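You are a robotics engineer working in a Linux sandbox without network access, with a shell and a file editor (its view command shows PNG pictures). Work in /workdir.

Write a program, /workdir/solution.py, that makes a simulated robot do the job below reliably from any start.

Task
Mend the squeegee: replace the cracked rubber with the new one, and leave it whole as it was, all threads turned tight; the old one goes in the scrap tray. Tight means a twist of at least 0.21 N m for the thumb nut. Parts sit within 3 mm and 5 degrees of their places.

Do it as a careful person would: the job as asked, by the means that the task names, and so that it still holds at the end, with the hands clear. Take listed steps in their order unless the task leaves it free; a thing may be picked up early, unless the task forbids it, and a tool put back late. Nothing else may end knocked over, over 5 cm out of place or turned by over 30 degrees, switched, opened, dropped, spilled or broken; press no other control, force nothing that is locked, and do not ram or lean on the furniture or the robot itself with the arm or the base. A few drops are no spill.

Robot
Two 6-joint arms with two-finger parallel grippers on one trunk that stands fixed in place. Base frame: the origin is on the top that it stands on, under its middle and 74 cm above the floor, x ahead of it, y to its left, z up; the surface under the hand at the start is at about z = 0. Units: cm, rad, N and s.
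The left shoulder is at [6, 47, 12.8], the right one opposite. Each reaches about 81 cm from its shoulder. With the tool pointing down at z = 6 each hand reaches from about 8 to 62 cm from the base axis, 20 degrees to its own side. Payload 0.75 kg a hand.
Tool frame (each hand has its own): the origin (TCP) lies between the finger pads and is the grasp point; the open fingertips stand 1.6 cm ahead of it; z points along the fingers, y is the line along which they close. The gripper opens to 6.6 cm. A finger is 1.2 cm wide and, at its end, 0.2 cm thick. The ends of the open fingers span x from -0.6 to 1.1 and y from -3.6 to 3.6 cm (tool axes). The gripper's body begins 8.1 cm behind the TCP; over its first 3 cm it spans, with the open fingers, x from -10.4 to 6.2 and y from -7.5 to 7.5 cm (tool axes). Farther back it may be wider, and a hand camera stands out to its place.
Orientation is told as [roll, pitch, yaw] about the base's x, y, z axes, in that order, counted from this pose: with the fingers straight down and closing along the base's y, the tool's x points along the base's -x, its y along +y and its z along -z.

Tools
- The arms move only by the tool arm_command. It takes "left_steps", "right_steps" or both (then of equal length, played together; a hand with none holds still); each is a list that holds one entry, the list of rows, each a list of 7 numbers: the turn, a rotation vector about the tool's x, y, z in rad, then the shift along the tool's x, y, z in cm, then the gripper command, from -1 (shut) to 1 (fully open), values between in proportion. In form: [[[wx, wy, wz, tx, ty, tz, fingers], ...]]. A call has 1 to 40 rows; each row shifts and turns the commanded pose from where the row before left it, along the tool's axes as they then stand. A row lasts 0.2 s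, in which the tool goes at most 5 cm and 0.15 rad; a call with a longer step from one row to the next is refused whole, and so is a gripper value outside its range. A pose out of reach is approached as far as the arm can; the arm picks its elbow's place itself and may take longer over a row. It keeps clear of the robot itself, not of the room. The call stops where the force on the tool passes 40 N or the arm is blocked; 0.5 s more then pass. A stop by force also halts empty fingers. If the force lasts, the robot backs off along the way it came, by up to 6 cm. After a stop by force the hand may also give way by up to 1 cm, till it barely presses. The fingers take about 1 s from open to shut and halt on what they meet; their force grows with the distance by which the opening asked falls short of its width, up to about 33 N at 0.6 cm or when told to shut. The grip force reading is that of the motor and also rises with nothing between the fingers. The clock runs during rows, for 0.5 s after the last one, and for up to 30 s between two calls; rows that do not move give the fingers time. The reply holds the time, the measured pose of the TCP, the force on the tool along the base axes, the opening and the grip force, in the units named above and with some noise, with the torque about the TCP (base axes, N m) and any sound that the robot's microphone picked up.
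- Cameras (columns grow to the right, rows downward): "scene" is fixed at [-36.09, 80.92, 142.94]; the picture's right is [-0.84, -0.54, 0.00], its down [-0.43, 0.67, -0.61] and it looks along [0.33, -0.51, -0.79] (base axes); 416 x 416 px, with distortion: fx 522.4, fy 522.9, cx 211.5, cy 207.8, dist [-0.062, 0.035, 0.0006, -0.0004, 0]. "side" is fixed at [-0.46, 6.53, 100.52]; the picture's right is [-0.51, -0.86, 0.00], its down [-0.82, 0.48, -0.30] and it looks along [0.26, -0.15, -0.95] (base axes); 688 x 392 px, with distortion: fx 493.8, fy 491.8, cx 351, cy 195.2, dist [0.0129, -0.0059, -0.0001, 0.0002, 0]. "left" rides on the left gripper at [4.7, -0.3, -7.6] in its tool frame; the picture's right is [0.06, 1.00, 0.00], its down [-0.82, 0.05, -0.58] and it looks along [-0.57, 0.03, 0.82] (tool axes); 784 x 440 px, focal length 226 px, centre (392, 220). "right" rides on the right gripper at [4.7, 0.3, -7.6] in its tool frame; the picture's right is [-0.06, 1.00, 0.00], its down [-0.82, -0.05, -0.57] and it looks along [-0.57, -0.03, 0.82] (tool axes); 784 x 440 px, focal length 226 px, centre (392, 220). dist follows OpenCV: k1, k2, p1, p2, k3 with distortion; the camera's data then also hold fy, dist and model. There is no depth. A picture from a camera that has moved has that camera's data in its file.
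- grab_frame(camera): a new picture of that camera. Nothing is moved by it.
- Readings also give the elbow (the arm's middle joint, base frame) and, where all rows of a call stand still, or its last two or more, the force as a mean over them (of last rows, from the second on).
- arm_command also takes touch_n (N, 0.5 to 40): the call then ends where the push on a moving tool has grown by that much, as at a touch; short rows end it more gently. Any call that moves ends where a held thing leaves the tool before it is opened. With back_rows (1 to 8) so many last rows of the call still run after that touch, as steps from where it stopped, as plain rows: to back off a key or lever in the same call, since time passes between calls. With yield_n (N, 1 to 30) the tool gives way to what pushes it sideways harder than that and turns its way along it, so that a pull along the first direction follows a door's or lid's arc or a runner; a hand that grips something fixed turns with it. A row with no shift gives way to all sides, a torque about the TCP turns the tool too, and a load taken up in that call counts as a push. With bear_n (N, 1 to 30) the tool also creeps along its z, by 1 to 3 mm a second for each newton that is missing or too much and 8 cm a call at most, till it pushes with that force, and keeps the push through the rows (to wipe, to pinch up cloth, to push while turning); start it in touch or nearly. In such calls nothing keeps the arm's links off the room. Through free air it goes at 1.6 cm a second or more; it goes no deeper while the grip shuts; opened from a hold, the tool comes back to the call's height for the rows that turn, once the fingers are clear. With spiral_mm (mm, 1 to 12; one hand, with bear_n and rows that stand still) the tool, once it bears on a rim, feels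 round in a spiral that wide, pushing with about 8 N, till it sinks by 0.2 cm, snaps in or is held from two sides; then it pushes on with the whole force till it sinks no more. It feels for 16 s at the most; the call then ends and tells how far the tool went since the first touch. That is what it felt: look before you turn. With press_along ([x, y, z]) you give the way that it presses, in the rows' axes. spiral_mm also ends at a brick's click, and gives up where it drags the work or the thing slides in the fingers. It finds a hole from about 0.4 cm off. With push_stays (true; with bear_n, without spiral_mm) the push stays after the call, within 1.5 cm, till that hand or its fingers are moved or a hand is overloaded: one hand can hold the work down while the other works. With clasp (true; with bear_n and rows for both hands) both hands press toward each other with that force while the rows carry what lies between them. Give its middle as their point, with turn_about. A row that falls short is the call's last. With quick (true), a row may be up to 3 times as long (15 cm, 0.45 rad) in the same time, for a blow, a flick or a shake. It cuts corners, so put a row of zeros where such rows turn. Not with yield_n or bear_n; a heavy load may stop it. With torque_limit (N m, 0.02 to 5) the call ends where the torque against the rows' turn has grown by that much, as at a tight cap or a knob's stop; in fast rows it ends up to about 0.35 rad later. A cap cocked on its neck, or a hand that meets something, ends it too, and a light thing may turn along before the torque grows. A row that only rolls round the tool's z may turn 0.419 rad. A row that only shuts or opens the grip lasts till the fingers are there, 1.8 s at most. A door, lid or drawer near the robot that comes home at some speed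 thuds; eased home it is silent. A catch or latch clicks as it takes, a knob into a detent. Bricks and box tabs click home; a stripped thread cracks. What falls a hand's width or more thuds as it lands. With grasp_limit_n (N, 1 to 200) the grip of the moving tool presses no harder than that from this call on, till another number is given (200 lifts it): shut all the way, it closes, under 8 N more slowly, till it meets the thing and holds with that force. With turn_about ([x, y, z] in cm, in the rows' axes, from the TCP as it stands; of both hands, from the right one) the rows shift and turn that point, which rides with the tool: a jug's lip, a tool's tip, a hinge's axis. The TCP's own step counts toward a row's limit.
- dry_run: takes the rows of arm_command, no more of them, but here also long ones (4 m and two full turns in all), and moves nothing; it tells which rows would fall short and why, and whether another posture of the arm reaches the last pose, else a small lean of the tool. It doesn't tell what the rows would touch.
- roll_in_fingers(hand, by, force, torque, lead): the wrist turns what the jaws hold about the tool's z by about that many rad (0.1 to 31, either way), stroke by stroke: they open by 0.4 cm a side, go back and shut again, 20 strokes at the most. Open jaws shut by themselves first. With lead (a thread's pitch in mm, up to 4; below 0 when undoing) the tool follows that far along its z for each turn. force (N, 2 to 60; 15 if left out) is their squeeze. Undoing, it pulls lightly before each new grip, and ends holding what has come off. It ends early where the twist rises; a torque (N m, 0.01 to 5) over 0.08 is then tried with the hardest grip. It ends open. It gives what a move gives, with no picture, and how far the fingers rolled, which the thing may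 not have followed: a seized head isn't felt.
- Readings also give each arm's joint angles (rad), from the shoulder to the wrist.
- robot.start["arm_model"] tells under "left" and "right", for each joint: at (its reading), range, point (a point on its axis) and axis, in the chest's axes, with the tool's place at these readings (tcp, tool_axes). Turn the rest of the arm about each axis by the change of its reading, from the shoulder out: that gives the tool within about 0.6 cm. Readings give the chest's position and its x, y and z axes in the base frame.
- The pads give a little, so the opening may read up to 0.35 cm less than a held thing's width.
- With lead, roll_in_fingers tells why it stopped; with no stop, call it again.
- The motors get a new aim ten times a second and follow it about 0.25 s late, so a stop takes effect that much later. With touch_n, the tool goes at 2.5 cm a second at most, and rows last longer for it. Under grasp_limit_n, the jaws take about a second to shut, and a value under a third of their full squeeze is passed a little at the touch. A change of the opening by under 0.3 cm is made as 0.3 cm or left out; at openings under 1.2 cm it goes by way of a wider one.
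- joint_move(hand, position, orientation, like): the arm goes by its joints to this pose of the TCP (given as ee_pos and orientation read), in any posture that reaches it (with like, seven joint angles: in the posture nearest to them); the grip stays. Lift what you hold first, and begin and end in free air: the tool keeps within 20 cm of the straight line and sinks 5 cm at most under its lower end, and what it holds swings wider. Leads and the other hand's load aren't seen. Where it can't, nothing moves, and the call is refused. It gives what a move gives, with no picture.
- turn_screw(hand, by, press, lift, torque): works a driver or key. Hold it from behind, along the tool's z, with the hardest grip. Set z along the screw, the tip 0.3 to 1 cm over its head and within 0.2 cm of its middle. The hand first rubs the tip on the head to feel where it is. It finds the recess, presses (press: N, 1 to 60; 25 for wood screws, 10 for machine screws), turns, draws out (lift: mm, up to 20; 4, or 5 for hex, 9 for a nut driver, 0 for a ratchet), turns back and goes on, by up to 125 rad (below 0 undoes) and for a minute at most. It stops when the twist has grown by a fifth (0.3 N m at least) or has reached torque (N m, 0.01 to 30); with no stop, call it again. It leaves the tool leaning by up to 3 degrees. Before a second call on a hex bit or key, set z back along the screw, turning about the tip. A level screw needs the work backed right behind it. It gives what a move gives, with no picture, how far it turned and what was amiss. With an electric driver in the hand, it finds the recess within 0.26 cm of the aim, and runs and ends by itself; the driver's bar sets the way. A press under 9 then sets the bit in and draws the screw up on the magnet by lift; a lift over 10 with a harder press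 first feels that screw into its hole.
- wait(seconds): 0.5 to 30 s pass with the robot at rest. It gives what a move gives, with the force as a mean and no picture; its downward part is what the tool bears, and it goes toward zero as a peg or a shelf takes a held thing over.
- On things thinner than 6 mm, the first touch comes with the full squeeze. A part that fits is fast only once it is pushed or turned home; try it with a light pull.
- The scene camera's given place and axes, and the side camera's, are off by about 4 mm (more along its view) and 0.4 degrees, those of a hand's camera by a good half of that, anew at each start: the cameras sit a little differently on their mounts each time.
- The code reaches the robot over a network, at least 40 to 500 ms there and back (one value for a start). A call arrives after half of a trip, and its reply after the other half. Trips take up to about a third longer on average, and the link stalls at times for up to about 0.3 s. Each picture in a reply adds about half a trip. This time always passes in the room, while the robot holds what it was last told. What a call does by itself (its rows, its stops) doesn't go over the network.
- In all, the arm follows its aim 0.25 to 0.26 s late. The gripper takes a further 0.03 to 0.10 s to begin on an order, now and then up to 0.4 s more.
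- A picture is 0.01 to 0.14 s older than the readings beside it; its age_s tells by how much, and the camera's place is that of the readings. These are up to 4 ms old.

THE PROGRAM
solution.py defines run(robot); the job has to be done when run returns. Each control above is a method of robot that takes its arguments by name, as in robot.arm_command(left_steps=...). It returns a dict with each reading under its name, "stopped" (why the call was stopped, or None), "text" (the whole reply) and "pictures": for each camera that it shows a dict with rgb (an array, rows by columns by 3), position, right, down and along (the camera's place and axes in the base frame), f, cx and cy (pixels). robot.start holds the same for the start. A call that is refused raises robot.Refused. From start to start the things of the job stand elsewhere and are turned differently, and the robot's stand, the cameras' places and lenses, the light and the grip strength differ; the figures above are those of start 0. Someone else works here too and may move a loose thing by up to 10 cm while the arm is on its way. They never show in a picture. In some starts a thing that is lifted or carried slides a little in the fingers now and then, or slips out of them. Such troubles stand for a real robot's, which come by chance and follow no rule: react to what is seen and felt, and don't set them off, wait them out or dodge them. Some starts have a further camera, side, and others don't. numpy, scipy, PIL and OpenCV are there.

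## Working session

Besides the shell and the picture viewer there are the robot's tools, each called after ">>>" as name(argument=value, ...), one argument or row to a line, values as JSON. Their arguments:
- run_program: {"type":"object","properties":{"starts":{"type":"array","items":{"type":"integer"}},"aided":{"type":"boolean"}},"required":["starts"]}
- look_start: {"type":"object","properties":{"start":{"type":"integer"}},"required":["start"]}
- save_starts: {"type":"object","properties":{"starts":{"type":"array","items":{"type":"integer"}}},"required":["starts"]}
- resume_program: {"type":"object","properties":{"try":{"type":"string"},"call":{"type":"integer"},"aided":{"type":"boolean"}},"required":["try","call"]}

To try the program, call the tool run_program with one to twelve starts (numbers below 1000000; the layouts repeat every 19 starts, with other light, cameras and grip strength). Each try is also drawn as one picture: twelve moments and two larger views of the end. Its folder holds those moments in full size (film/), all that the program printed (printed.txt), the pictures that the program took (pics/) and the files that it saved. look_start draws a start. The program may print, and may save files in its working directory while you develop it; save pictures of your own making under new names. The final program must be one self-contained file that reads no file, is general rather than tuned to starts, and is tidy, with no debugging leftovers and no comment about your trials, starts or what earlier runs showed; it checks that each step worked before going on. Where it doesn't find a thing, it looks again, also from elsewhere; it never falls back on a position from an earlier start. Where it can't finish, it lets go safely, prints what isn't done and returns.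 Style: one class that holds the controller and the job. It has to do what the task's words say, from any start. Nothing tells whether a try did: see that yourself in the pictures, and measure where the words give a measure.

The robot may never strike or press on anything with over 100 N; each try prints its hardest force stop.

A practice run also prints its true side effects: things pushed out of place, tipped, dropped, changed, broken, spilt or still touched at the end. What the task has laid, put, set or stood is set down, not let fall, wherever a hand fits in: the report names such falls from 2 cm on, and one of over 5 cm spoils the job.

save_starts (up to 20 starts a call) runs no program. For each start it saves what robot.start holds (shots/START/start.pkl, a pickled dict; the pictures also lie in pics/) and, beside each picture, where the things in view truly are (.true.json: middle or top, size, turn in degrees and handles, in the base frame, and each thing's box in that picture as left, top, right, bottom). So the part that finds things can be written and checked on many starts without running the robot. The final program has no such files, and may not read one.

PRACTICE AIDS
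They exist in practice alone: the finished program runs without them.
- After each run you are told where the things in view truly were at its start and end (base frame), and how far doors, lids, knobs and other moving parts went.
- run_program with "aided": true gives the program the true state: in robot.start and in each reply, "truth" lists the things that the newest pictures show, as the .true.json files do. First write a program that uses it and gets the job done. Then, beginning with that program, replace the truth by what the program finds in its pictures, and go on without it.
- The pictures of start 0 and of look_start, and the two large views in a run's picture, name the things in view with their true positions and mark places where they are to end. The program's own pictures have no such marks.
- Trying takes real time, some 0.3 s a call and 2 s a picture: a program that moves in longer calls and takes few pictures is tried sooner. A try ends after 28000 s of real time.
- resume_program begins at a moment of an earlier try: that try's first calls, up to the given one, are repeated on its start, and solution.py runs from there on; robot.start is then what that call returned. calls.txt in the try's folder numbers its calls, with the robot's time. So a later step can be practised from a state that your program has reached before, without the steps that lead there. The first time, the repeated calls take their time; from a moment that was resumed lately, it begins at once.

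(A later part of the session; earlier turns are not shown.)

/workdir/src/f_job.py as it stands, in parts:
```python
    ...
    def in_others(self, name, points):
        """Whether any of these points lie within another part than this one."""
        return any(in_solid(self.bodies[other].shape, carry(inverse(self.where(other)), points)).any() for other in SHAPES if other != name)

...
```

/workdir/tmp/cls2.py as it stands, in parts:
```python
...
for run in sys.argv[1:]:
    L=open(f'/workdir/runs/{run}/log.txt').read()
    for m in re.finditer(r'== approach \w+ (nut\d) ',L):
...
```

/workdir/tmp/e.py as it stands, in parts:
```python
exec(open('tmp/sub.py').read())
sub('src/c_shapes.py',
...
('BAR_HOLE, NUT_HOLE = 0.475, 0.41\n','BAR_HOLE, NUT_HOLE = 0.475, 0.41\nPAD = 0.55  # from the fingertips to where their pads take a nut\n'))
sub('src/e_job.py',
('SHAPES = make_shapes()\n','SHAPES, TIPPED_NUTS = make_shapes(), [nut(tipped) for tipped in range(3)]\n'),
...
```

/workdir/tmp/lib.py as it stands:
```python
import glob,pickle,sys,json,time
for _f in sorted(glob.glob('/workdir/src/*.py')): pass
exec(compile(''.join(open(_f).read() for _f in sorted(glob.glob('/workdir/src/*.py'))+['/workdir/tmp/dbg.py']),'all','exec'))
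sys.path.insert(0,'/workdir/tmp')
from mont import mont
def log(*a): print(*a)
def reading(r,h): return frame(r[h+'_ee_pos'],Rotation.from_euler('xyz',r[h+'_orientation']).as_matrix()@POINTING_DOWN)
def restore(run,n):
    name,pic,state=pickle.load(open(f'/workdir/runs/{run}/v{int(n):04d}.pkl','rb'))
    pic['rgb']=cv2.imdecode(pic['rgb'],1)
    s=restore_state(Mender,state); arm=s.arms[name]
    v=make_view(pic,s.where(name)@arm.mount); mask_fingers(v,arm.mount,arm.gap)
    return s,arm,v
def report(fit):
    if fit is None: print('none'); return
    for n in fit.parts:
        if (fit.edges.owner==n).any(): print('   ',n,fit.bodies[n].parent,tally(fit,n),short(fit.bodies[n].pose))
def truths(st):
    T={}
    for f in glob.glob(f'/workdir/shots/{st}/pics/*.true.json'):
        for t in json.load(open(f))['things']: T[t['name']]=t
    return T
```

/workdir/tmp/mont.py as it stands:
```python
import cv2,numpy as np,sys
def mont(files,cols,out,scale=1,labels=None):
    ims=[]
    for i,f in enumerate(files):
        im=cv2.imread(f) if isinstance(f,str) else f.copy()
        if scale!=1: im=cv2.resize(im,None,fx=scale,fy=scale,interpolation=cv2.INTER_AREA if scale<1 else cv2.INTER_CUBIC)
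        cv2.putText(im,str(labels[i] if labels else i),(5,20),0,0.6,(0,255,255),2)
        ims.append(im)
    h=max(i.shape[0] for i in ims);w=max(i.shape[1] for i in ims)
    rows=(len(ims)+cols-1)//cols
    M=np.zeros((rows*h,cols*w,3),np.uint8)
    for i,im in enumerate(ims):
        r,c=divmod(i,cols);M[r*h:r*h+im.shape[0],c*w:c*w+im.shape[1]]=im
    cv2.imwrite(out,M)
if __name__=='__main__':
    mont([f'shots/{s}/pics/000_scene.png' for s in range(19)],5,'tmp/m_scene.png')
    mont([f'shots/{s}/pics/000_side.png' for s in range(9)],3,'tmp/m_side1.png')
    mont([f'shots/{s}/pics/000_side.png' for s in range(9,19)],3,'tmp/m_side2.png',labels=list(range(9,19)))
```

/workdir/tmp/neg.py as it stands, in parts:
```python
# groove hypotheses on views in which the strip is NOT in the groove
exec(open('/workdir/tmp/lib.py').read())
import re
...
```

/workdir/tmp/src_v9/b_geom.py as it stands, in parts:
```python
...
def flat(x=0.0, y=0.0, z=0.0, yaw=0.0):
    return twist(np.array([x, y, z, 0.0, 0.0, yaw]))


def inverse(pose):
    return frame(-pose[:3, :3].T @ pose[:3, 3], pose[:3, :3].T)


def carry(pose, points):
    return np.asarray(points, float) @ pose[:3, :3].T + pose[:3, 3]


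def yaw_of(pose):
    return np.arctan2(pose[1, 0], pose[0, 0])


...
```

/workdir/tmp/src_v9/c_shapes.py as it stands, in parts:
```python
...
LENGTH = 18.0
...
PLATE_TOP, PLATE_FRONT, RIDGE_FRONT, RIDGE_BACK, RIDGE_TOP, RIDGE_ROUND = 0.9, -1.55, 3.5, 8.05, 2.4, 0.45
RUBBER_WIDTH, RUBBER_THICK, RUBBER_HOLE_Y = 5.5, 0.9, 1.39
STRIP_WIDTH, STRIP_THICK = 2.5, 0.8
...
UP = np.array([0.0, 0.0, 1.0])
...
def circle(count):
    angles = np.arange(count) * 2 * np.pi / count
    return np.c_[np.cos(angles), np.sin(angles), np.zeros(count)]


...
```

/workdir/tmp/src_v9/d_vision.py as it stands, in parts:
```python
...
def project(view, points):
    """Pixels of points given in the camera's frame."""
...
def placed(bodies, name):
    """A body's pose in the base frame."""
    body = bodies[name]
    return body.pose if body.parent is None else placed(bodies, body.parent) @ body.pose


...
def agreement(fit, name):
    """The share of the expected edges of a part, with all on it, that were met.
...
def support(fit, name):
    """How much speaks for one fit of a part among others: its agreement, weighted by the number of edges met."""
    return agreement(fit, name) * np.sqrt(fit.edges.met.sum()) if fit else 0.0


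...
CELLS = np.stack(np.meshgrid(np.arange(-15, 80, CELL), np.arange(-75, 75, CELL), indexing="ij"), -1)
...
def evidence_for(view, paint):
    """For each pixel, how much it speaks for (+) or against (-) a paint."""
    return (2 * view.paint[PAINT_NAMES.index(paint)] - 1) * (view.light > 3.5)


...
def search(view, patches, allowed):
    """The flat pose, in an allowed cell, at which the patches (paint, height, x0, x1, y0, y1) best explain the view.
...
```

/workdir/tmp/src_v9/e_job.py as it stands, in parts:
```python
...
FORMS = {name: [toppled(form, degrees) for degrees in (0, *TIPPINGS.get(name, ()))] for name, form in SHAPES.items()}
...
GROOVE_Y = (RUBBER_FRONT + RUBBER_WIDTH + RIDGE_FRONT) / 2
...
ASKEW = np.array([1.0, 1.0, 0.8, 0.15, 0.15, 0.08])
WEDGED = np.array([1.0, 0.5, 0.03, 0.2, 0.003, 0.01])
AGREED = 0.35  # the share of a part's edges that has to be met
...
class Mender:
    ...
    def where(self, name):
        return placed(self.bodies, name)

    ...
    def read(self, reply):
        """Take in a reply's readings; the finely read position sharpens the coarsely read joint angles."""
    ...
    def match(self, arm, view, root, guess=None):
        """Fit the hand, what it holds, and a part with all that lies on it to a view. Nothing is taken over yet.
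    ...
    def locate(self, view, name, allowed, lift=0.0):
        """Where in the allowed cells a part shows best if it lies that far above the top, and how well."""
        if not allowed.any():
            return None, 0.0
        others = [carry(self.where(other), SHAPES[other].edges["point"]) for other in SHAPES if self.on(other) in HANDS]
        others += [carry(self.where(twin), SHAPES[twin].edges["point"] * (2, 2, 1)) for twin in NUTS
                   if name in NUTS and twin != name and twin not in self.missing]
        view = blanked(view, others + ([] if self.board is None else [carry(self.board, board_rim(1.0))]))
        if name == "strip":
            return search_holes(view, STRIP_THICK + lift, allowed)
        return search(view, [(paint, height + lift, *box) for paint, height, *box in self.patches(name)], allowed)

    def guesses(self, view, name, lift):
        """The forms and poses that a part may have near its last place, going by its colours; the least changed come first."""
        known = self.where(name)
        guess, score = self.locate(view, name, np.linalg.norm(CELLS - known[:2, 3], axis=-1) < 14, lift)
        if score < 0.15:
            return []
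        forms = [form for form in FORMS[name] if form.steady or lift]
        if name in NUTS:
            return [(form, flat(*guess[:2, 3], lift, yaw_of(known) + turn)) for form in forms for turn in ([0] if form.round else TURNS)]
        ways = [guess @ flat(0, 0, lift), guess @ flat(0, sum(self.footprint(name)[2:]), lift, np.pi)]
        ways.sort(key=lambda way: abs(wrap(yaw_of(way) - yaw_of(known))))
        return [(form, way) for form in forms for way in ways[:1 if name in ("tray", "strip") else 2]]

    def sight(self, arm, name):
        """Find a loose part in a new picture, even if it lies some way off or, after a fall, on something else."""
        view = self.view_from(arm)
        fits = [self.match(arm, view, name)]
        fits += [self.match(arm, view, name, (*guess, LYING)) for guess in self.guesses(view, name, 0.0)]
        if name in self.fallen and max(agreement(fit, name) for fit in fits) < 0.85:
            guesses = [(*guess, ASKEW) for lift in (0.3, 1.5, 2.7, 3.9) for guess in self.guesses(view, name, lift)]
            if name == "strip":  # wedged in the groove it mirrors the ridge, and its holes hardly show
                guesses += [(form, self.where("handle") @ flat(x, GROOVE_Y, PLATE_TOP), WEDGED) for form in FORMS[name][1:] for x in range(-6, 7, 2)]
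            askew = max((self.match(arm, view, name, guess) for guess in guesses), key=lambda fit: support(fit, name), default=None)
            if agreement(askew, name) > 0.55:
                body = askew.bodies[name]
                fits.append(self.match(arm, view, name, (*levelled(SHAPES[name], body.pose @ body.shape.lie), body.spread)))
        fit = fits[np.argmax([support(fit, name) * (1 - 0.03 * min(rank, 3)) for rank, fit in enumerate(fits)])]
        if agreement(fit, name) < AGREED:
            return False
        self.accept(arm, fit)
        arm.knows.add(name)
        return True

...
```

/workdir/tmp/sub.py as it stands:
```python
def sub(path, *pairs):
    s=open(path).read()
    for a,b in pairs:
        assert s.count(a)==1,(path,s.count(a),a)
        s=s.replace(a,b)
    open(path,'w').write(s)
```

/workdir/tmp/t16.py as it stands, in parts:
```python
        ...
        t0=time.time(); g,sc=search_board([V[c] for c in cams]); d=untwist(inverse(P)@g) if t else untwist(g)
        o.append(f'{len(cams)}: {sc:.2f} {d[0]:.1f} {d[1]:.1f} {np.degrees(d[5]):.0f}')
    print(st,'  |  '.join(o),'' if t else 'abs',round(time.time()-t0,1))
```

View /workdir/tmp/m1.png

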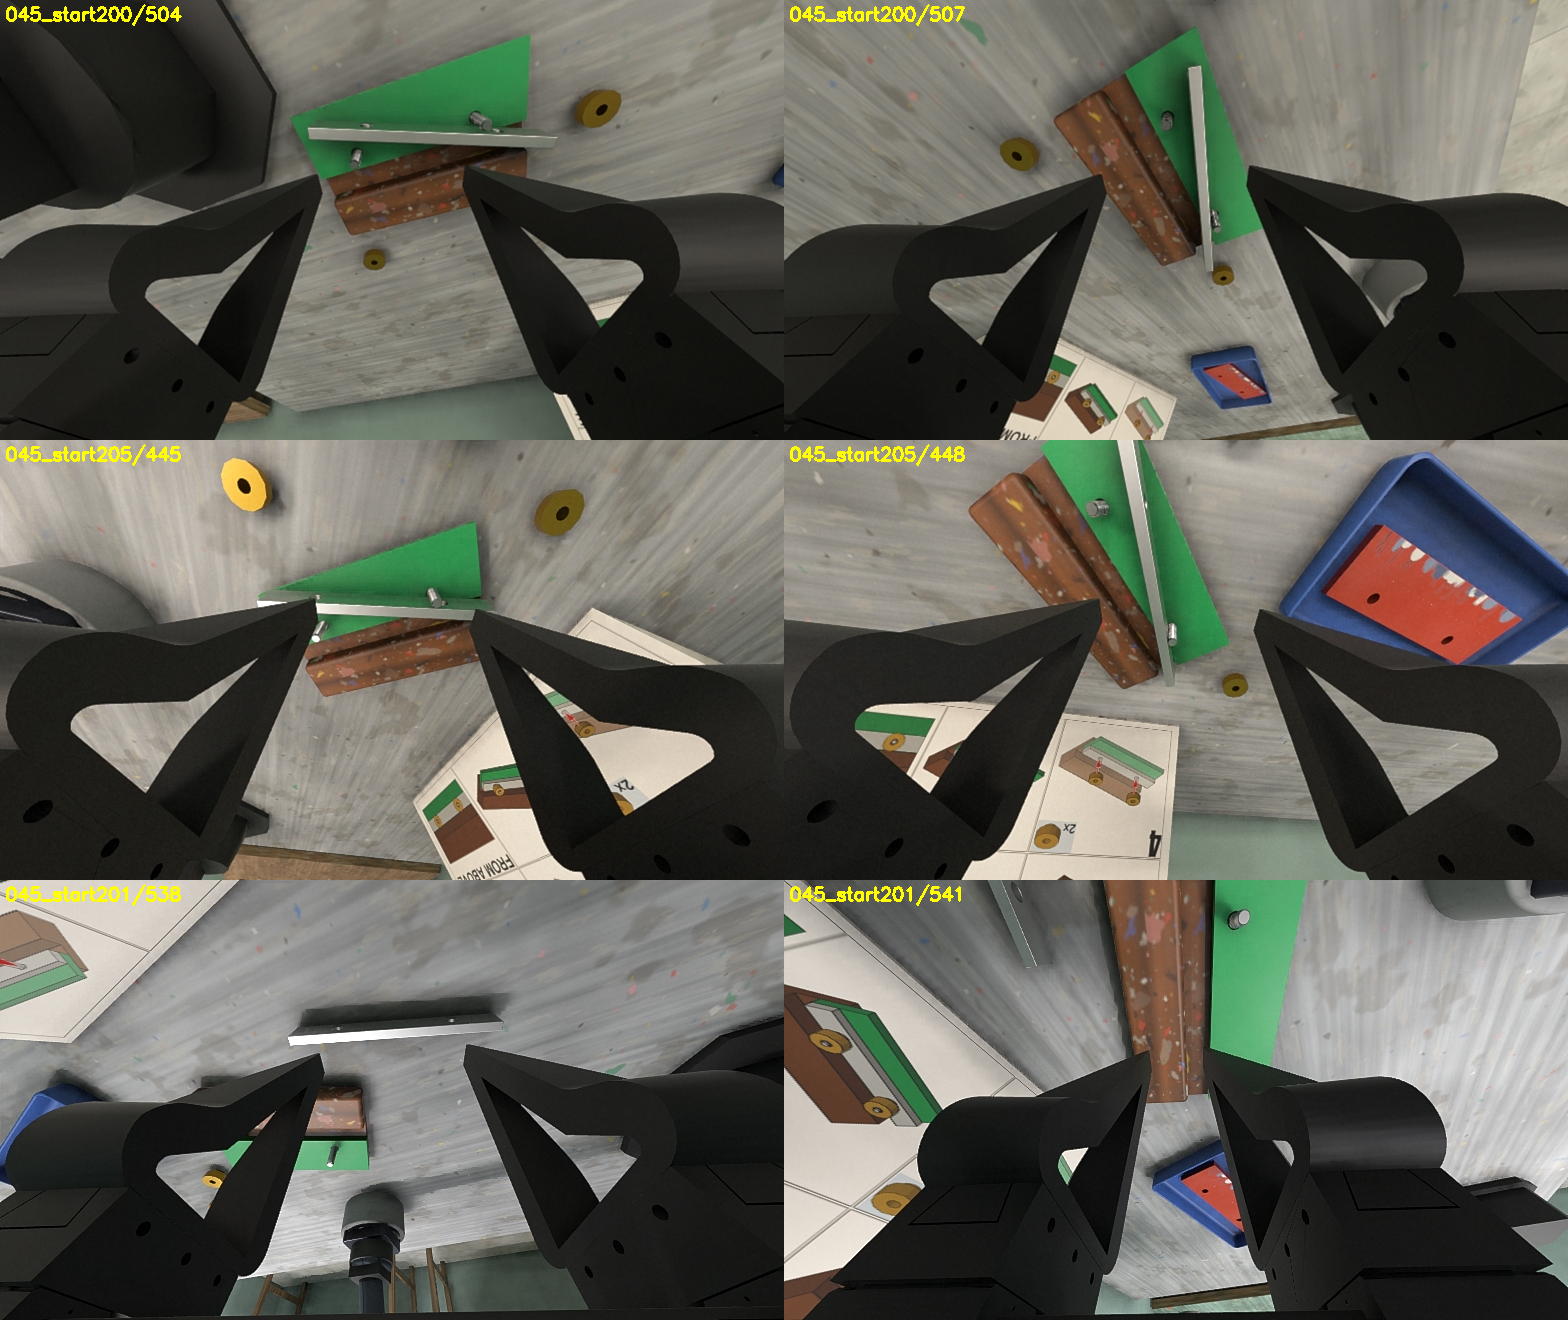

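```bash
cd /workdir && export OMP_NUM_THREADS=1 && time python tmp/askew.py strip clamp && python - <<'E'
exec(open('tmp/sub.py').read())
sub('src/d_vision.py',('''    """For each pixel, how much it speaks for (+) or against (-) a paint."""
''','''    """For each pixel, how much it speaks for (+) or against (-) a paint, or the gleam of a narrow metal face."""
    if paint == "gleam":
        return np.minimum(5 * cv2.morphologyEx(view.light, cv2.MORPH_TOPHAT, np.ones((25, 25), np.uint8)) - 1, 1)
'''))
sub('src/e_job.py',('''            if name == "strip":  # wedged in the groove it mirrors the ridge, and its holes hardly show
                guesses += [(form, self.where("handle") @ flat(x, GROOVE_Y, PLATE_TOP), WEDGED) for form in FORMS[name][1:] for x in range(-6, 7, 2)]
''','''            if name == "strip":
                guesses += [(*guess, ASKEW) for lift in (0.0, 0.9, 1.8) for guess in self.edgewise(view, lift)]
'''),('''    def sight(self, arm, name):
''','''    def edgewise(self, view, lift):
        """The like for a strip that is tipped so far that its holes hardly show, going by its gleaming upper flank."""
        flank = ("gleam", lift + 0.9 * STRIP_WIDTH, -LENGTH / 2, LENGTH / 2, -STRIP_THICK / 2, STRIP_THICK / 2)
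        guess, score = search(view, [flank], self.around("strip"))
        return [(form, guess @ flat(0, -np.sign(form.tipped) * form.lie[1, 1] * STRIP_WIDTH / 2, lift))
                for form in FORMS["strip"][1:] if score > 0.0]

    def sight(self, arm, name):
'''),('''        guess, score = self.locate(view, name, np.linalg.norm(CELLS - known[:2, 3], axis=-1) < 14, lift)
''','''        guess, score = self.locate(view, name, self.around(name), lift)
'''),('''    def guesses(self, view, name, lift):
''','''    def around(self, name):
        return np.linalg.norm(CELLS - self.where(name)[:2, 3], axis=-1) < 14

    def guesses(self, view, name, lift):
'''))
E
time python tmp/askew.py strip clamp
```

```text
031120 310 47.0 -> 55 dz0.09 | 032120 312 47.0 -> 52 dz-0.21 | 033120 312 47.0 -> 54 dz0.06 | 034120 312 47.0 -> 54 dz0.06 | 035132 479 45.0 -> 52 dz-0.19 | 035132 498 45.0 -> none | 035134 439 7.0 -> none | 035134 444 7.0 -> none | 035136 529 30.0 -> 10 dz-0.00 | 035138 465 15.0 -> 22 dz-0.57 | 038132 617 26.0 -> 20 dz-0.41 | 043132 483 45.0 -> 56 dz-0.20 | 044132 483 45.0 -> 56 dz-0.20 | 045200 449 67.0 -> none | 045200 504 90.0 -> none | 045200 507 90.0 -> none | 045201 538 90.0 -> 76 dz0.89 | 045201 541 90.0 -> none | 045202 377 11.0 -> none | 045202 400 8.0 -> none | 045205 445 90.0 -> none | 045205 448 90.0 -> none | 045207 452 8.0 -> none | 
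 82 views; median 1.3 over 3: 23 over 8: 16
031120 310 47.0 -> 41 dz0.16 | 032120 312 47.0 -> 38 dz-0.74 | 033120 312 47.0 -> 30 dz-1.34 | 034120 312 47.0 -> none | 035132 498 45.0 -> none | 035134 444 7.0 -> none | 035136 529 30.0 -> 10 dz-0.00 | 035138 465 15.0 -> none | 038132 617 26.0 -> 20 dz-0.41 | 043132 486 45.0 -> none | 045200 446 67.0 -> 61 dz0.10 | 045200 449 67.0 -> none | 045200 504 90.0 -> 75 dz0.16 | 045200 507 90.0 -> 81 dz0.79 | 045201 538 90.0 -> none | 045201 541 90.0 -> none | 045202 400 8.0 -> none | 045205 445 90.0 -> 52 dz-0.04 | 045207 452 8.0 -> 72 dz-1.32 | 
 82 views; median 1.3 over 3: 19 over 8: 16
real	0m40.813s
user	1m16.158s
sys	0m0.673s

real	0m36.959s
user	1m8.571s
sys	0m0.816s
```

```bash
cd /workdir && export OMP_NUM_THREADS=1 && cat > tmp/gl.py <<'E'
exec(open('/workdir/tmp/lib.py').read())
ims=[]
for p in sys.argv[1:]:
    run,n=p.split('/'); run=run[:3]+'_start'+run[3:]
    s,arm,v=restore(run,n)
    L=open(f'/workdir/runs/{run}/log.txt').read().split(f'#{n} grab')[1].split('\n')[:10]
    print(p,[l.strip()[17:] for l in L if 'TRUE clamp' in l])
    ev=evidence_for(v,'gleam')
    im=np.dstack([((ev+1)*127).astype(np.uint8)]*3); im[v.clear<.5]//=3
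    rows=[]
    for lift in (0,.9,1.8):
        flank = ("gleam", lift + 0.9 * STRIP_WIDTH, -9,9,-.4,.4)
        g,sc=search(v,[flank],s.around('strip'))
        px=project(v,carry(inverse(v.pose)@g,[(-9,0,flank[1]),(9,0,flank[1])])).astype(int)
        for q in px: cv2.circle(im,tuple(map(int,q)),3,(0,0,255),-1)
        best=[]
        for form,pose in s.edgewise(v,lift):
            f=s.match(arm,v,'strip',(form,pose,ASKEW))
            if f: 
                P=placed(f.bodies,'strip')@form.lie
                best.append(f'{form.tipped}>{np.degrees(np.arctan2(P[2,1],P[2,2])):.0f} z{carry(P,(0,0,.4))[2]:.1f} a{agreement(f,"strip"):.2f} s{support(f,"strip"):.1f}')
        print('  ',lift,f'{sc:.2f}',g[:2,3].round(1),round(np.degrees(yaw_of(g))),'|'.join(best))
    ims.append(im)
mont(ims,2,'/workdir/tmp/m1.png',1,labels=sys.argv[1:])
E
python tmp/gl.py 045200/504 045200/507 045205/445 045201/538 034120/312 035132/498 043132/486 045200/449
```

```text
045200/504 ['[16.9, -26.2, 3.1] -113.0 90 [1.8, 4.3]']
   0 0.47 [ 17.5 -26.5] 68 35>60 z3.6 a0.11 s1.3|-35>-84 z3.9 a0.23 s2.7|75>75 z3.1 a0.99 s10.8|-75>-90 z3.5 a0.73 s8.4
   0.9 0.38 [ 17.5 -26. ] 68 35>51 z4.6 a0.12 s1.5|-35>-86 z3.8 a0.23 s2.7|75>75 z3.2 a0.96 s10.3|-75>-86 z4.0 a0.35 s4.2
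   1.8 0.29 [ 17.  -26.5] 68 35>52 z4.6 a0.18 s2.2|-35>-81 z4.4 a0.21 s2.5|75>75 z3.2 a0.97 s10.5|-75>-81 z4.4 a0.18 s2.1
045200/507 ['[16.9, -26.2, 3.1] -113.0 90 [1.8, 4.3]']
   0 0.49 [ 17. -26.] 68 35>34 z0.1 a0.00 s0.0|-35>-70 z4.0 a0.06 s0.7|75>86 z3.4 a0.88 s11.1|-75>-88 z3.0 a0.74 s8.6
   0.9 0.47 [ 17.  -26.5] 68 35>72 z4.3 a0.11 s1.4|-35>-68 z4.3 a0.03 s0.4|75>84 z3.6 a0.88 s11.0|-75>-81 z3.6 a0.73 s8.4
   1.8 0.46 [ 17.  -26.5] 68 35>34 z1.6 a0.18 s1.6|-35>-68 z4.3 a0.06 s0.7|75>81 z3.8 a0.89 s11.2|-75>-79 z3.8 a0.73 s8.4
045205/445 ['[25.2, 10.5, 3.1] -164.0 90 [1.8, 4.3]']
   0 0.42 [25.   9.5] 16 35>52 z2.8 a0.75 s7.1|-35>-35 z1.6 a0.14 s1.0|75>72 z2.2 a0.69 s6.3|-75>-93 z2.7 a0.44 s4.3
   0.9 0.43 [23.5  9.5] 16 35>43 z3.7 a0.40 s3.9|-35>-44 z2.9 a0.24 s2.0|75>75 z2.3 a0.69 s6.4|-75>-84 z4.0 a0.31 s3.1
   1.8 0.40 [24. 10.] 16 35>42 z3.8 a0.40 s3.9|-35>-44 z2.9 a0.24 s2.1|75>78 z2.6 a0.69 s6.4|-75>-90 z3.4 a0.51 s5.2
045201/538 ['[28.2, -14.0, 1.3] -107.0 90 [0.0, 2.5]']
   0 0.63 [ 29.5 -12.5] 76 35>38 z-0.2 a0.00 s0.0|-35>-47 z1.7 a0.02 s0.3|75>90 z0.9 a0.00 s0.0|-75>-81 z0.3 a0.00 s0.0
   0.9 0.59 [ 29.5 -13.5] 76 35>39 z-0.2 a0.00 s0.0|-35>-47 z1.9 a0.02 s0.3|75>81 z2.2 a0.52 s7.6|-75>-83 z0.4 a0.00 s0.0
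   1.8 0.50 [ 30. -13.] 76 35>58 z4.0 a0.29 s3.7|-35>-41 z2.8 a0.02 s0.3|75>81 z2.3 a0.52 s7.6|-75>-97 z1.9 a0.34 s4.7
034120/312 ['[18.1, 0.5, 2.1] -64.0 47 [0.9, 3.3]']
   0 0.14 [17.  4.] 116 35>37 z1.4 a0.60 s4.5|-35>-33 z0.8 a0.00 s0.0|75>101 z2.3 a0.00 s0.0|-75>-45 z-0.2 a0.00 s0.0
   0.9 0.17 [16.5  3.5] 116 35>38 z2.3 a0.58 s4.2|-35>-37 z1.7 a0.00 s0.0|75>125 z0.4 a0.00 s0.0|-75>-67 z3.3 a0.00 s0.0
   1.8 0.18 [17.5  0. ] 120 35>36 z2.8 a0.12 s0.4|-35>-36 z2.6 a0.23 s1.1|75>95 z3.6 a0.48 s3.4|-75>-61 z3.1 a0.69 s5.9
035132/498 ['[19.3, -13.5, 2.1] -27.0 45 [0.9, 3.2]']
   0 0.63 [ 19. -14.] 156 35>49 z2.1 a0.51 s6.9|-35>-86 z1.5 a0.29 s3.3|75>75 z1.1 a0.61 s6.4|-75>-93 z1.6 a0.30 s3.2
   0.9 0.56 [ 19.5 -14.5] 156 35>47 z2.6 a0.20 s2.7|-35>-83 z2.5 a0.18 s2.0|75>77 z1.2 a0.62 s6.6|-75>-84 z2.7 a0.14 s1.6
   1.8 0.53 [ 18.5 -14.5] 156 35>49 z2.3 a0.21 s2.7|-35>-77 z3.6 a0.29 s3.1|75>83 z1.6 a0.63 s6.7|-75>-84 z2.6 a0.45 s5.1
043132/486 ['[19.3, -13.5, 2.1] -27.0 45 [0.9, 3.2]']
   0 0.46 [ 19.5 -14.5] 152 35>46 z1.5 a0.40 s6.3|-35>-31 z0.4 a0.00 s0.0|75>74 z0.3 a0.00 s0.0|-75>-86 z0.9 a0.00 s0.0
   0.9 0.40 [ 20. -15.] 152 35>47 z2.6 a0.04 s0.6|-35>-31 z0.7 a0.00 s0.0|75>67 z0.5 a0.00 s0.0|-75>-79 z1.7 a0.12 s1.3
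   1.8 0.35 [ 20.5 -15.5] 152 35>47 z2.7 a0.18 s2.5|-35>-32 z1.5 a0.23 s2.6|75>59 z1.2 a0.04 s0.5|-75>-77 z2.1 a0.15 s1.6
045200/449 ['[19.0, -23.3, 2.2] -94.0 67 [0.9, 3.5]']
   0 0.46 [ 19. -23.] 84 35>71 z1.4 a0.19 s2.6|-35>-33 z0.1 a0.00 s0.0|75>77 z0.9 a0.00 s0.0|-75>-74 z1.3 a0.86 s10.8
   0.9 0.34 [ 19.  -23.5] 84 35>64 z2.4 a0.13 s1.8|-35>-33 z0.5 a0.00 s0.0|75>75 z1.2 a0.12 s1.7|-75>-74 z1.3 a0.12 s1.5
   1.8 0.39 [ 19. -24.] 84 35>60 z3.0 a0.30 s4.1|-35>-33 z1.3 a0.20 s2.2|75>68 z2.0 a0.12 s1.6|-75>-69 z1.9 a0.04 s0.5
```

View /workdir/tmp/m1.png

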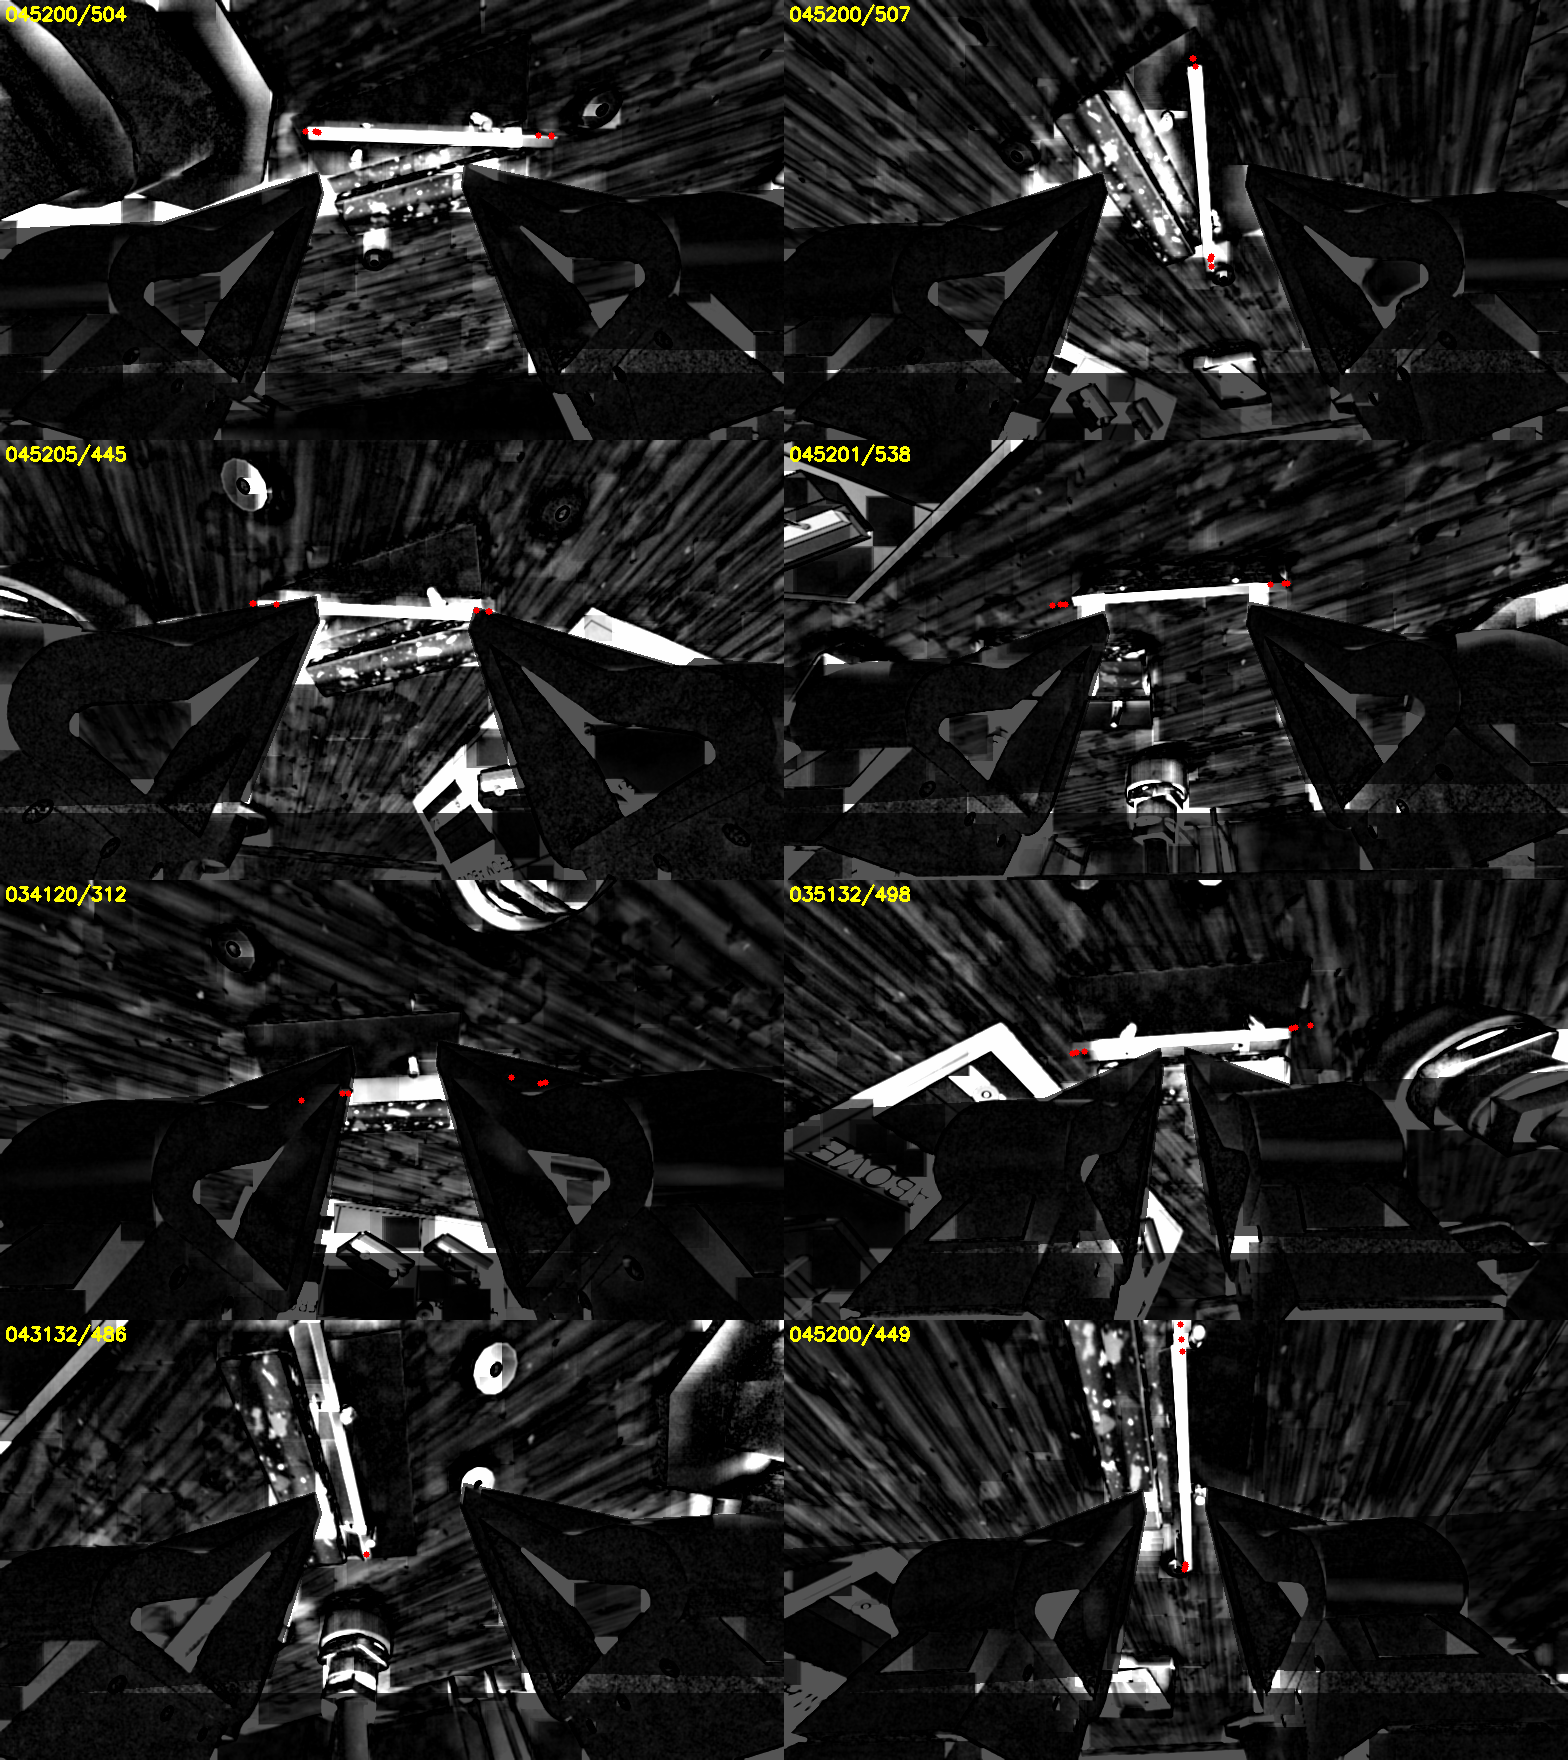

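```bash
cd /workdir && export OMP_NUM_THREADS=1 && python - <<'E'
exec(open('tmp/sub.py').read())
sub('src/e_job.py',('''(*guess, ASKEW) for lift in (0.0, 0.9, 1.8) for guess''','''(*guess, EDGEWISE) for lift in (0.0, PLATE_TOP, PLATE_TOP + RUBBER_THICK) for guess'''),
('WEDGED = np.array([1.0, 0.5, 0.03, 0.2, 0.003, 0.01])','EDGEWISE = np.array([1.0, 1.0, 0.03, 0.2, 0.003, 0.08])'))
E
sed -i 's/ASKEW/EDGEWISE/' tmp/gl.py; python tmp/gl.py 045200/504 045200/507 045205/445 045201/538 034120/312 035132/498 043132/486 045200/449; python tmp/askew.py strip clamp
```

```text
045200/504 ['[16.9, -26.2, 3.1] -113.0 90 [1.8, 4.3]']
   0 0.47 [ 17.5 -26.5] 68 35>104 z-1.4 a0.00 s0.0|-35>-106 z1.2 a0.27 s3.2|75>106 z1.0 a0.29 s2.7|-75>-92 z1.2 a0.75 s8.8
   0.9 0.38 [ 17.5 -26. ] 68 35>93 z1.5 a0.85 s10.6|-35>-54 z-3.9 a0.00 s0.0|75>79 z2.0 a0.50 s6.3|-75>-112 z2.1 a0.76 s9.0
   1.8 0.29 [ 17.  -26.5] 68 35>78 z2.6 a0.82 s9.9|-35>-91 z2.4 a0.38 s4.7|75>76 z3.1 a0.98 s10.7|-75>-98 z3.0 a0.73 s8.4
045200/507 ['[16.9, -26.2, 3.1] -113.0 90 [1.8, 4.3]']
   0 0.49 [ 17. -26.] 68 35>34 z0.6 a0.00 s0.0|-35>-32 z1.1 a0.21 s1.8|75>80 z1.2 a1.00 s11.0|-75>-85 z1.0 a0.00 s0.0
   0.9 0.47 [ 17.  -26.5] 68 35>64 z-0.1 a0.00 s0.0|-35>-33 z1.9 a0.14 s1.1|75>83 z2.0 a0.11 s1.5|-75>-96 z2.1 a0.76 s9.0
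   1.8 0.46 [ 17.  -26.5] 68 35>4 z2.7 a0.16 s1.8|-35>-91 z2.5 a0.76 s8.9|75>89 z3.1 a0.91 s11.7|-75>-85 z3.1 a0.13 s1.6
045205/445 ['[25.2, 10.5, 3.1] -164.0 90 [1.8, 4.3]']
   0 0.42 [25.   9.5] 16 35>56 z1.0 a0.23 s2.4|-35>-91 z0.7 a0.13 s1.2|75>62 z1.2 a0.69 s6.5|-75>-111 z1.1 a0.70 s6.6
   0.9 0.43 [23.5  9.5] 16 35>63 z1.8 a0.74 s7.3|-35>-38 z1.9 a0.25 s2.0|75>73 z2.2 a0.68 s6.4|-75>-103 z2.1 a0.68 s6.4
   1.8 0.40 [24. 10.] 16 35>53 z2.8 a0.73 s6.9|-35>-34 z2.8 a0.33 s2.7|75>87 z3.1 a0.28 s2.6|-75>-89 z3.1 a0.31 s3.1
045201/538 ['[28.2, -14.0, 1.3] -107.0 90 [0.0, 2.5]']
   0 0.63 [ 29.5 -12.5] 76 35>45 z1.0 a0.16 s2.2|-35>-53 z1.0 a0.96 s12.6|75>90 z1.3 a0.04 s0.5|-75>-90 z1.1 a0.07 s1.0
   0.9 0.59 [ 29.5 -13.5] 76 35>50 z1.9 a0.18 s2.4|-35>-47 z1.9 a0.02 s0.3|75>82 z2.2 a0.45 s6.5|-75>-98 z2.1 a0.43 s6.2
   1.8 0.50 [ 30. -13.] 76 35>54 z2.8 a0.30 s4.0|-35>-41 z2.8 a0.00 s0.0|75>76 z3.1 a0.18 s2.3|-75>-101 z2.9 a0.29 s4.0
034120/312 ['[18.1, 0.5, 2.1] -64.0 47 [0.9, 3.3]']
   0 0.14 [17.  4.] 116 35>39 z1.0 a0.58 s4.2|-35>-23 z1.0 a0.00 s0.0|75>112 z0.9 a0.00 s0.0|-75>-46 z1.2 a0.00 s0.0
   0.9 0.17 [16.5  3.5] 116 35>39 z1.9 a0.57 s4.0|-35>-39 z1.9 a0.00 s0.0|75>112 z1.7 a0.00 s0.0|-75>-54 z2.1 a0.00 s0.0
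   1.8 0.18 [17.5  0. ] 120 35>40 z2.8 a0.14 s0.5|-35>-38 z2.8 a0.23 s1.1|75>101 z2.9 a0.47 s3.1|-75>-61 z3.1 a0.64 s5.4
035132/498 ['[19.3, -13.5, 2.1] -27.0 45 [0.9, 3.2]']
   0 0.63 [ 19. -14.] 156 35>61 z1.0 a0.92 s11.7|-35>-102 z0.4 a0.64 s6.8|75>79 z1.3 a0.59 s6.1|-75>-97 z1.2 a0.64 s6.8
   0.9 0.56 [ 19.5 -14.5] 156 35>47 z1.9 a0.23 s3.2|-35>-92 z1.4 a0.13 s1.4|75>88 z2.2 a0.24 s2.5|-75>-84 z2.2 a0.11 s1.1
   1.8 0.53 [ 18.5 -14.5] 156 35>47 z2.8 a0.14 s1.9|-35>-83 z2.5 a0.43 s4.9|75>94 z3.0 a0.38 s4.3|-75>-85 z3.1 a0.34 s3.8
043132/486 ['[19.3, -13.5, 2.1] -27.0 45 [0.9, 3.2]']
   0 0.46 [ 19.5 -14.5] 152 35>45 z1.0 a0.30 s4.8|-35>-31 z0.9 a0.27 s3.1|75>58 z1.2 a0.30 s4.0|-75>-83 z1.3 a0.16 s1.8
   0.9 0.40 [ 20. -15.] 152 35>47 z1.9 a0.10 s1.6|-35>-31 z1.7 a0.19 s2.0|75>47 z2.1 a0.02 s0.3|-75>-76 z2.2 a0.17 s1.8
   1.8 0.35 [ 20.5 -15.5] 152 35>47 z2.8 a0.04 s0.6|-35>-42 z2.8 a0.29 s3.2|75>48 z3.0 a0.02 s0.3|-75>-71 z3.1 a0.23 s2.5
045200/449 ['[19.0, -23.3, 2.2] -94.0 67 [0.9, 3.5]']
   0 0.46 [ 19. -23.] 84 35>77 z0.8 a0.20 s2.7|-35>-31 z0.5 a0.00 s0.0|75>74 z1.3 a0.12 s1.6|-75>-74 z1.3 a0.13 s1.7
   0.9 0.34 [ 19.  -23.5] 84 35>69 z1.8 a0.09 s1.2|-35>-33 z1.3 a0.14 s1.6|75>67 z2.2 a0.14 s1.9|-75>-66 z2.2 a0.11 s1.4
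   1.8 0.39 [ 19. -24.] 84 35>62 z2.7 a0.18 s2.5|-35>-34 z2.2 a0.11 s1.2|75>61 z3.1 a0.16 s2.1|-75>-60 z3.1 a0.08 s1.0
031120 310 47.0 -> 42 dz-0.15 | 032120 312 47.0 -> 43 dz-1.06 | 033120 312 47.0 -> none | 034120 312 47.0 -> 61 dz0.97 | 035132 479 45.0 -> 54 dz-0.20 | 035132 498 45.0 -> 65 dz-1.11 | 035134 444 7.0 -> none | 035136 529 30.0 -> 10 dz-0.00 | 035138 465 15.0 -> none | 038132 617 26.0 -> 20 dz-0.41 | 043132 483 45.0 -> 58 dz-0.21 | 043132 486 45.0 -> none | 044132 483 45.0 -> 59 dz-0.21 | 045200 449 67.0 -> none | 045200 504 90.0 -> 76 dz0.01 | 045200 507 90.0 -> 83 dz-0.15 | 045201 538 90.0 -> 53 dz-0.31 | 045201 541 90.0 -> none | 045202 400 8.0 -> none | 045205 445 90.0 -> 68 dz-1.25 | 045207 452 8.0 -> 70 dz-1.29 | 
 82 views; median 1.2 over 3: 21 over 8: 17
```

```bash
cd /workdir && export OMP_NUM_THREADS=1 && python - <<'E'
exec(open('tmp/sub.py').read())
sub('src/e_job.py',('''        return [(form, guess @ flat(0, -np.sign(form.tipped) * form.lie[1, 1] * STRIP_WIDTH / 2, lift))
                for form in FORMS["strip"][1:] if score > 0.0]
''','''        ways = [(form, guess @ flat(x, -np.sign(form.tipped) * form.lie[1, 1] * STRIP_WIDTH / 2, lift))
                for form in FORMS["strip"][1:] for x in (0, -1.2, 1.2) if score > 0.2]
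        return [(form, pose) for form, pose in ways if not self.in_others("strip", carry(pose, [0.3 * UP]))
                and (lift == 0 or self.in_others("strip", carry(pose, [-0.3 * UP])))]
'''))
E
python tmp/gl.py 045200/504 045200/507 045205/445 045201/538 045201/541 035132/498 043132/486 045200/449 045207/452| cut -c1-260; python tmp/askew.py strip clamp
```

```text
045200/504 ['[16.9, -26.2, 3.1] -113.0 90 [1.8, 4.3]']
   0 0.47 [ 17.5 -26.5] 68 
   0.9 0.38 [ 17.5 -26. ] 68 
   1.8 0.29 [ 17.  -26.5] 68 35>78 z2.6 a0.82 s9.9|35>68 z2.7 a0.92 s9.6|35>75 z2.5 a0.80 s9.6|-35>-91 z2.4 a0.38 s4.7|-35>-108 z2.3 a0.67 s7.4|-35>-88 z2.6 a0.12 s1.4|75>76 z3.1 a0.98 s10.7|75>76 z3.1 a0.92 s9.6|75>76 z3.1 a0.94 s10.0|-75>-98 z3.0 a0.73 s8.4|
045200/507 ['[16.9, -26.2, 3.1] -113.0 90 [1.8, 4.3]']
   0 0.49 [ 17. -26.] 68 -35>-38 z0.4 a0.00 s0.0
   0.9 0.47 [ 17.  -26.5] 68 
   1.8 0.46 [ 17.  -26.5] 68 35>4 z2.7 a0.16 s1.8|35>81 z2.3 a0.16 s2.1|35>25 z2.6 a0.20 s1.9|-35>-91 z2.5 a0.76 s8.9|-35>-85 z2.4 a0.29 s3.4|-35>-89 z2.5 a0.73 s8.4|75>89 z3.1 a0.91 s11.7|75>93 z3.1 a0.87 s10.9|75>88 z3.1 a0.89 s11.3|-75>-85 z3.1 a0.13 s1.6|-
045205/445 ['[25.2, 10.5, 3.1] -164.0 90 [1.8, 4.3]']
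   0 0.42 [25.   9.5] 16 
   0.9 0.43 [23.5  9.5] 16 
   1.8 0.40 [24. 10.] 16 35>53 z2.8 a0.73 s6.9|35>53 z2.8 a0.67 s6.2|35>53 z2.8 a0.73 s6.8|-35>-34 z2.8 a0.33 s2.7|-35>-91 z2.5 a0.14 s1.3|-35>-29 z2.8 a0.23 s1.8|75>87 z3.1 a0.28 s2.6|75>85 z3.1 a0.05 s0.5|75>84 z3.1 a0.32 s2.9|-75>-89 z3.1 a0.31 s3.1|-75>-91
045201/538 ['[28.2, -14.0, 1.3] -107.0 90 [0.0, 2.5]']
   0 0.63 [ 29.5 -12.5] 76 35>45 z1.0 a0.16 s2.2|35>45 z1.0 a0.14 s1.9|35>45 z1.0 a0.30 s3.9|-35>-53 z1.0 a0.96 s12.6|-35>-53 z1.0 a0.92 s12.0|-35>-53 z1.0 a0.05 s0.6|75>90 z1.3 a0.04 s0.5|75>90 z1.3 a0.41 s6.4|75>90 z1.3 a0.04 s0.5|-75>-90 z1.1 a0.07 s1.0|-75
   0.9 0.59 [ 29.5 -13.5] 76 
   1.8 0.50 [ 30. -13.] 76 
045201/541 ['[28.2, -14.0, 1.3] -107.0 90 [0.0, 2.5]']
   0 0.16 [33. 14.] 64 
   0.9 0.16 [32.5 13.5] 64 
   1.8 0.20 [32.5 14. ] 64 
035132/498 ['[19.3, -13.5, 2.1] -27.0 45 [0.9, 3.2]']
   0 0.63 [ 19. -14.] 156 
   0.9 0.56 [ 19.5 -14.5] 156 35>47 z1.9 a0.23 s3.2|35>52 z1.9 a0.02 s0.2|35>51 z1.9 a0.91 s11.7
   1.8 0.53 [ 18.5 -14.5] 156 -35>-83 z2.5 a0.43 s4.9|-35>-84 z2.4 a0.38 s4.3|-35>-83 z2.5 a0.43 s4.9|75>94 z3.0 a0.38 s4.3|75>94 z3.0 a0.36 s4.1|75>92 z3.1 a0.16 s1.7|-75>-85 z3.1 a0.34 s3.8|-75>-83 z3.1 a0.07 s0.8|-75>-83 z3.1 a0.18 s1.9
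043132/486 ['[19.3, -13.5, 2.1] -27.0 45 [0.9, 3.2]']
   0 0.46 [ 19.5 -14.5] 152 
   0.9 0.40 [ 20. -15.] 152 35>47 z1.9 a0.10 s1.6|35>47 z1.9 a0.15 s2.1|35>46 z1.9 a0.71 s11.7
   1.8 0.35 [ 20.5 -15.5] 152 -35>-42 z2.8 a0.29 s3.2|-35>-42 z2.8 a0.27 s2.9|-35>-33 z2.7 a0.31 s3.5|75>48 z3.0 a0.02 s0.3|75>48 z3.0 a0.04 s0.6|75>48 z3.0 a0.33 s5.1|-75>-71 z3.1 a0.23 s2.5|-75>-71 z3.1 a0.12 s1.2|-75>-70 z3.1 a0.23 s2.6
045200/449 ['[19.0, -23.3, 2.2] -94.0 67 [0.9, 3.5]']
   0 0.46 [ 19. -23.] 84 
   0.9 0.34 [ 19.  -23.5] 84 35>69 z1.8 a0.09 s1.2|35>69 z1.7 a0.04 s0.5|35>68 z1.8 a0.17 s2.3|75>67 z2.2 a0.14 s1.9|75>67 z2.2 a0.03 s0.4|75>67 z2.2 a0.09 s1.1
   1.8 0.39 [ 19. -24.] 84 -35>-34 z2.2 a0.11 s1.2|-35>-32 z2.3 a0.17 s1.8|-35>-1 z2.7 a0.05 s0.6|-75>-60 z3.1 a0.08 s1.0|-75>-60 z3.0 a0.06 s0.7|-75>-60 z3.1 a0.00 s0.0
045207/452 ['[17.6, -12.2, 2.6] -124.0 8 [1.8, 3.5]']
   0 0.25 [ 18.5 -10.5] 56 
   0.9 0.33 [ 19.  -10.5] 56 35>31 z1.9 a0.20 s2.0|35>37 z1.8 a0.21 s2.0|35>36 z1.9 a0.15 s1.5|75>80 z2.2 a0.32 s3.2|75>86 z2.2 a0.19 s1.9|75>90 z2.1 a0.53 s5.0|-75>-71 z2.2 a0.61 s5.7|-75>-71 z2.2 a0.64 s6.0
   1.8 0.37 [ 19.5 -10.5] 56 -35>-35 z2.8 a0.09 s0.7|-35>-41 z2.8 a0.35 s2.6
031120 310 47.0 -> none | 032120 312 47.0 -> none | 033120 312 47.0 -> none | 034120 312 47.0 -> none | 035132 479 45.0 -> 54 dz-0.20 | 035132 498 45.0 -> 53 dz-0.19 | 035134 439 7.0 -> none | 035134 444 7.0 -> none | 035136 529 30.0 -> 10 dz-0.00 | 035138 465 15.0 -> none | 038132 617 26.0 -> 20 dz-0.41 | 039136 524 30.0 -> none | 043132 483 45.0 -> 58 dz-0.21 | 044132 483 45.0 -> 59 dz-0.21 | 045200 449 67.0 -> none | 045200 504 90.0 -> 76 dz0.01 | 045200 507 90.0 -> 83 dz-0.15 | 045201 538 90.0 -> 53 dz-0.31 | 045201 541 90.0 -> none | 045202 400 8.0 -> none | 045205 445 90.0 -> 55 dz-0.30 | 045205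 448 90.0 -> 81 dz0.01 | 045207 452 8.0 -> 71 dz-0.39 | 
 82 views; median 1.3 over 3: 23 over 8: 20
```

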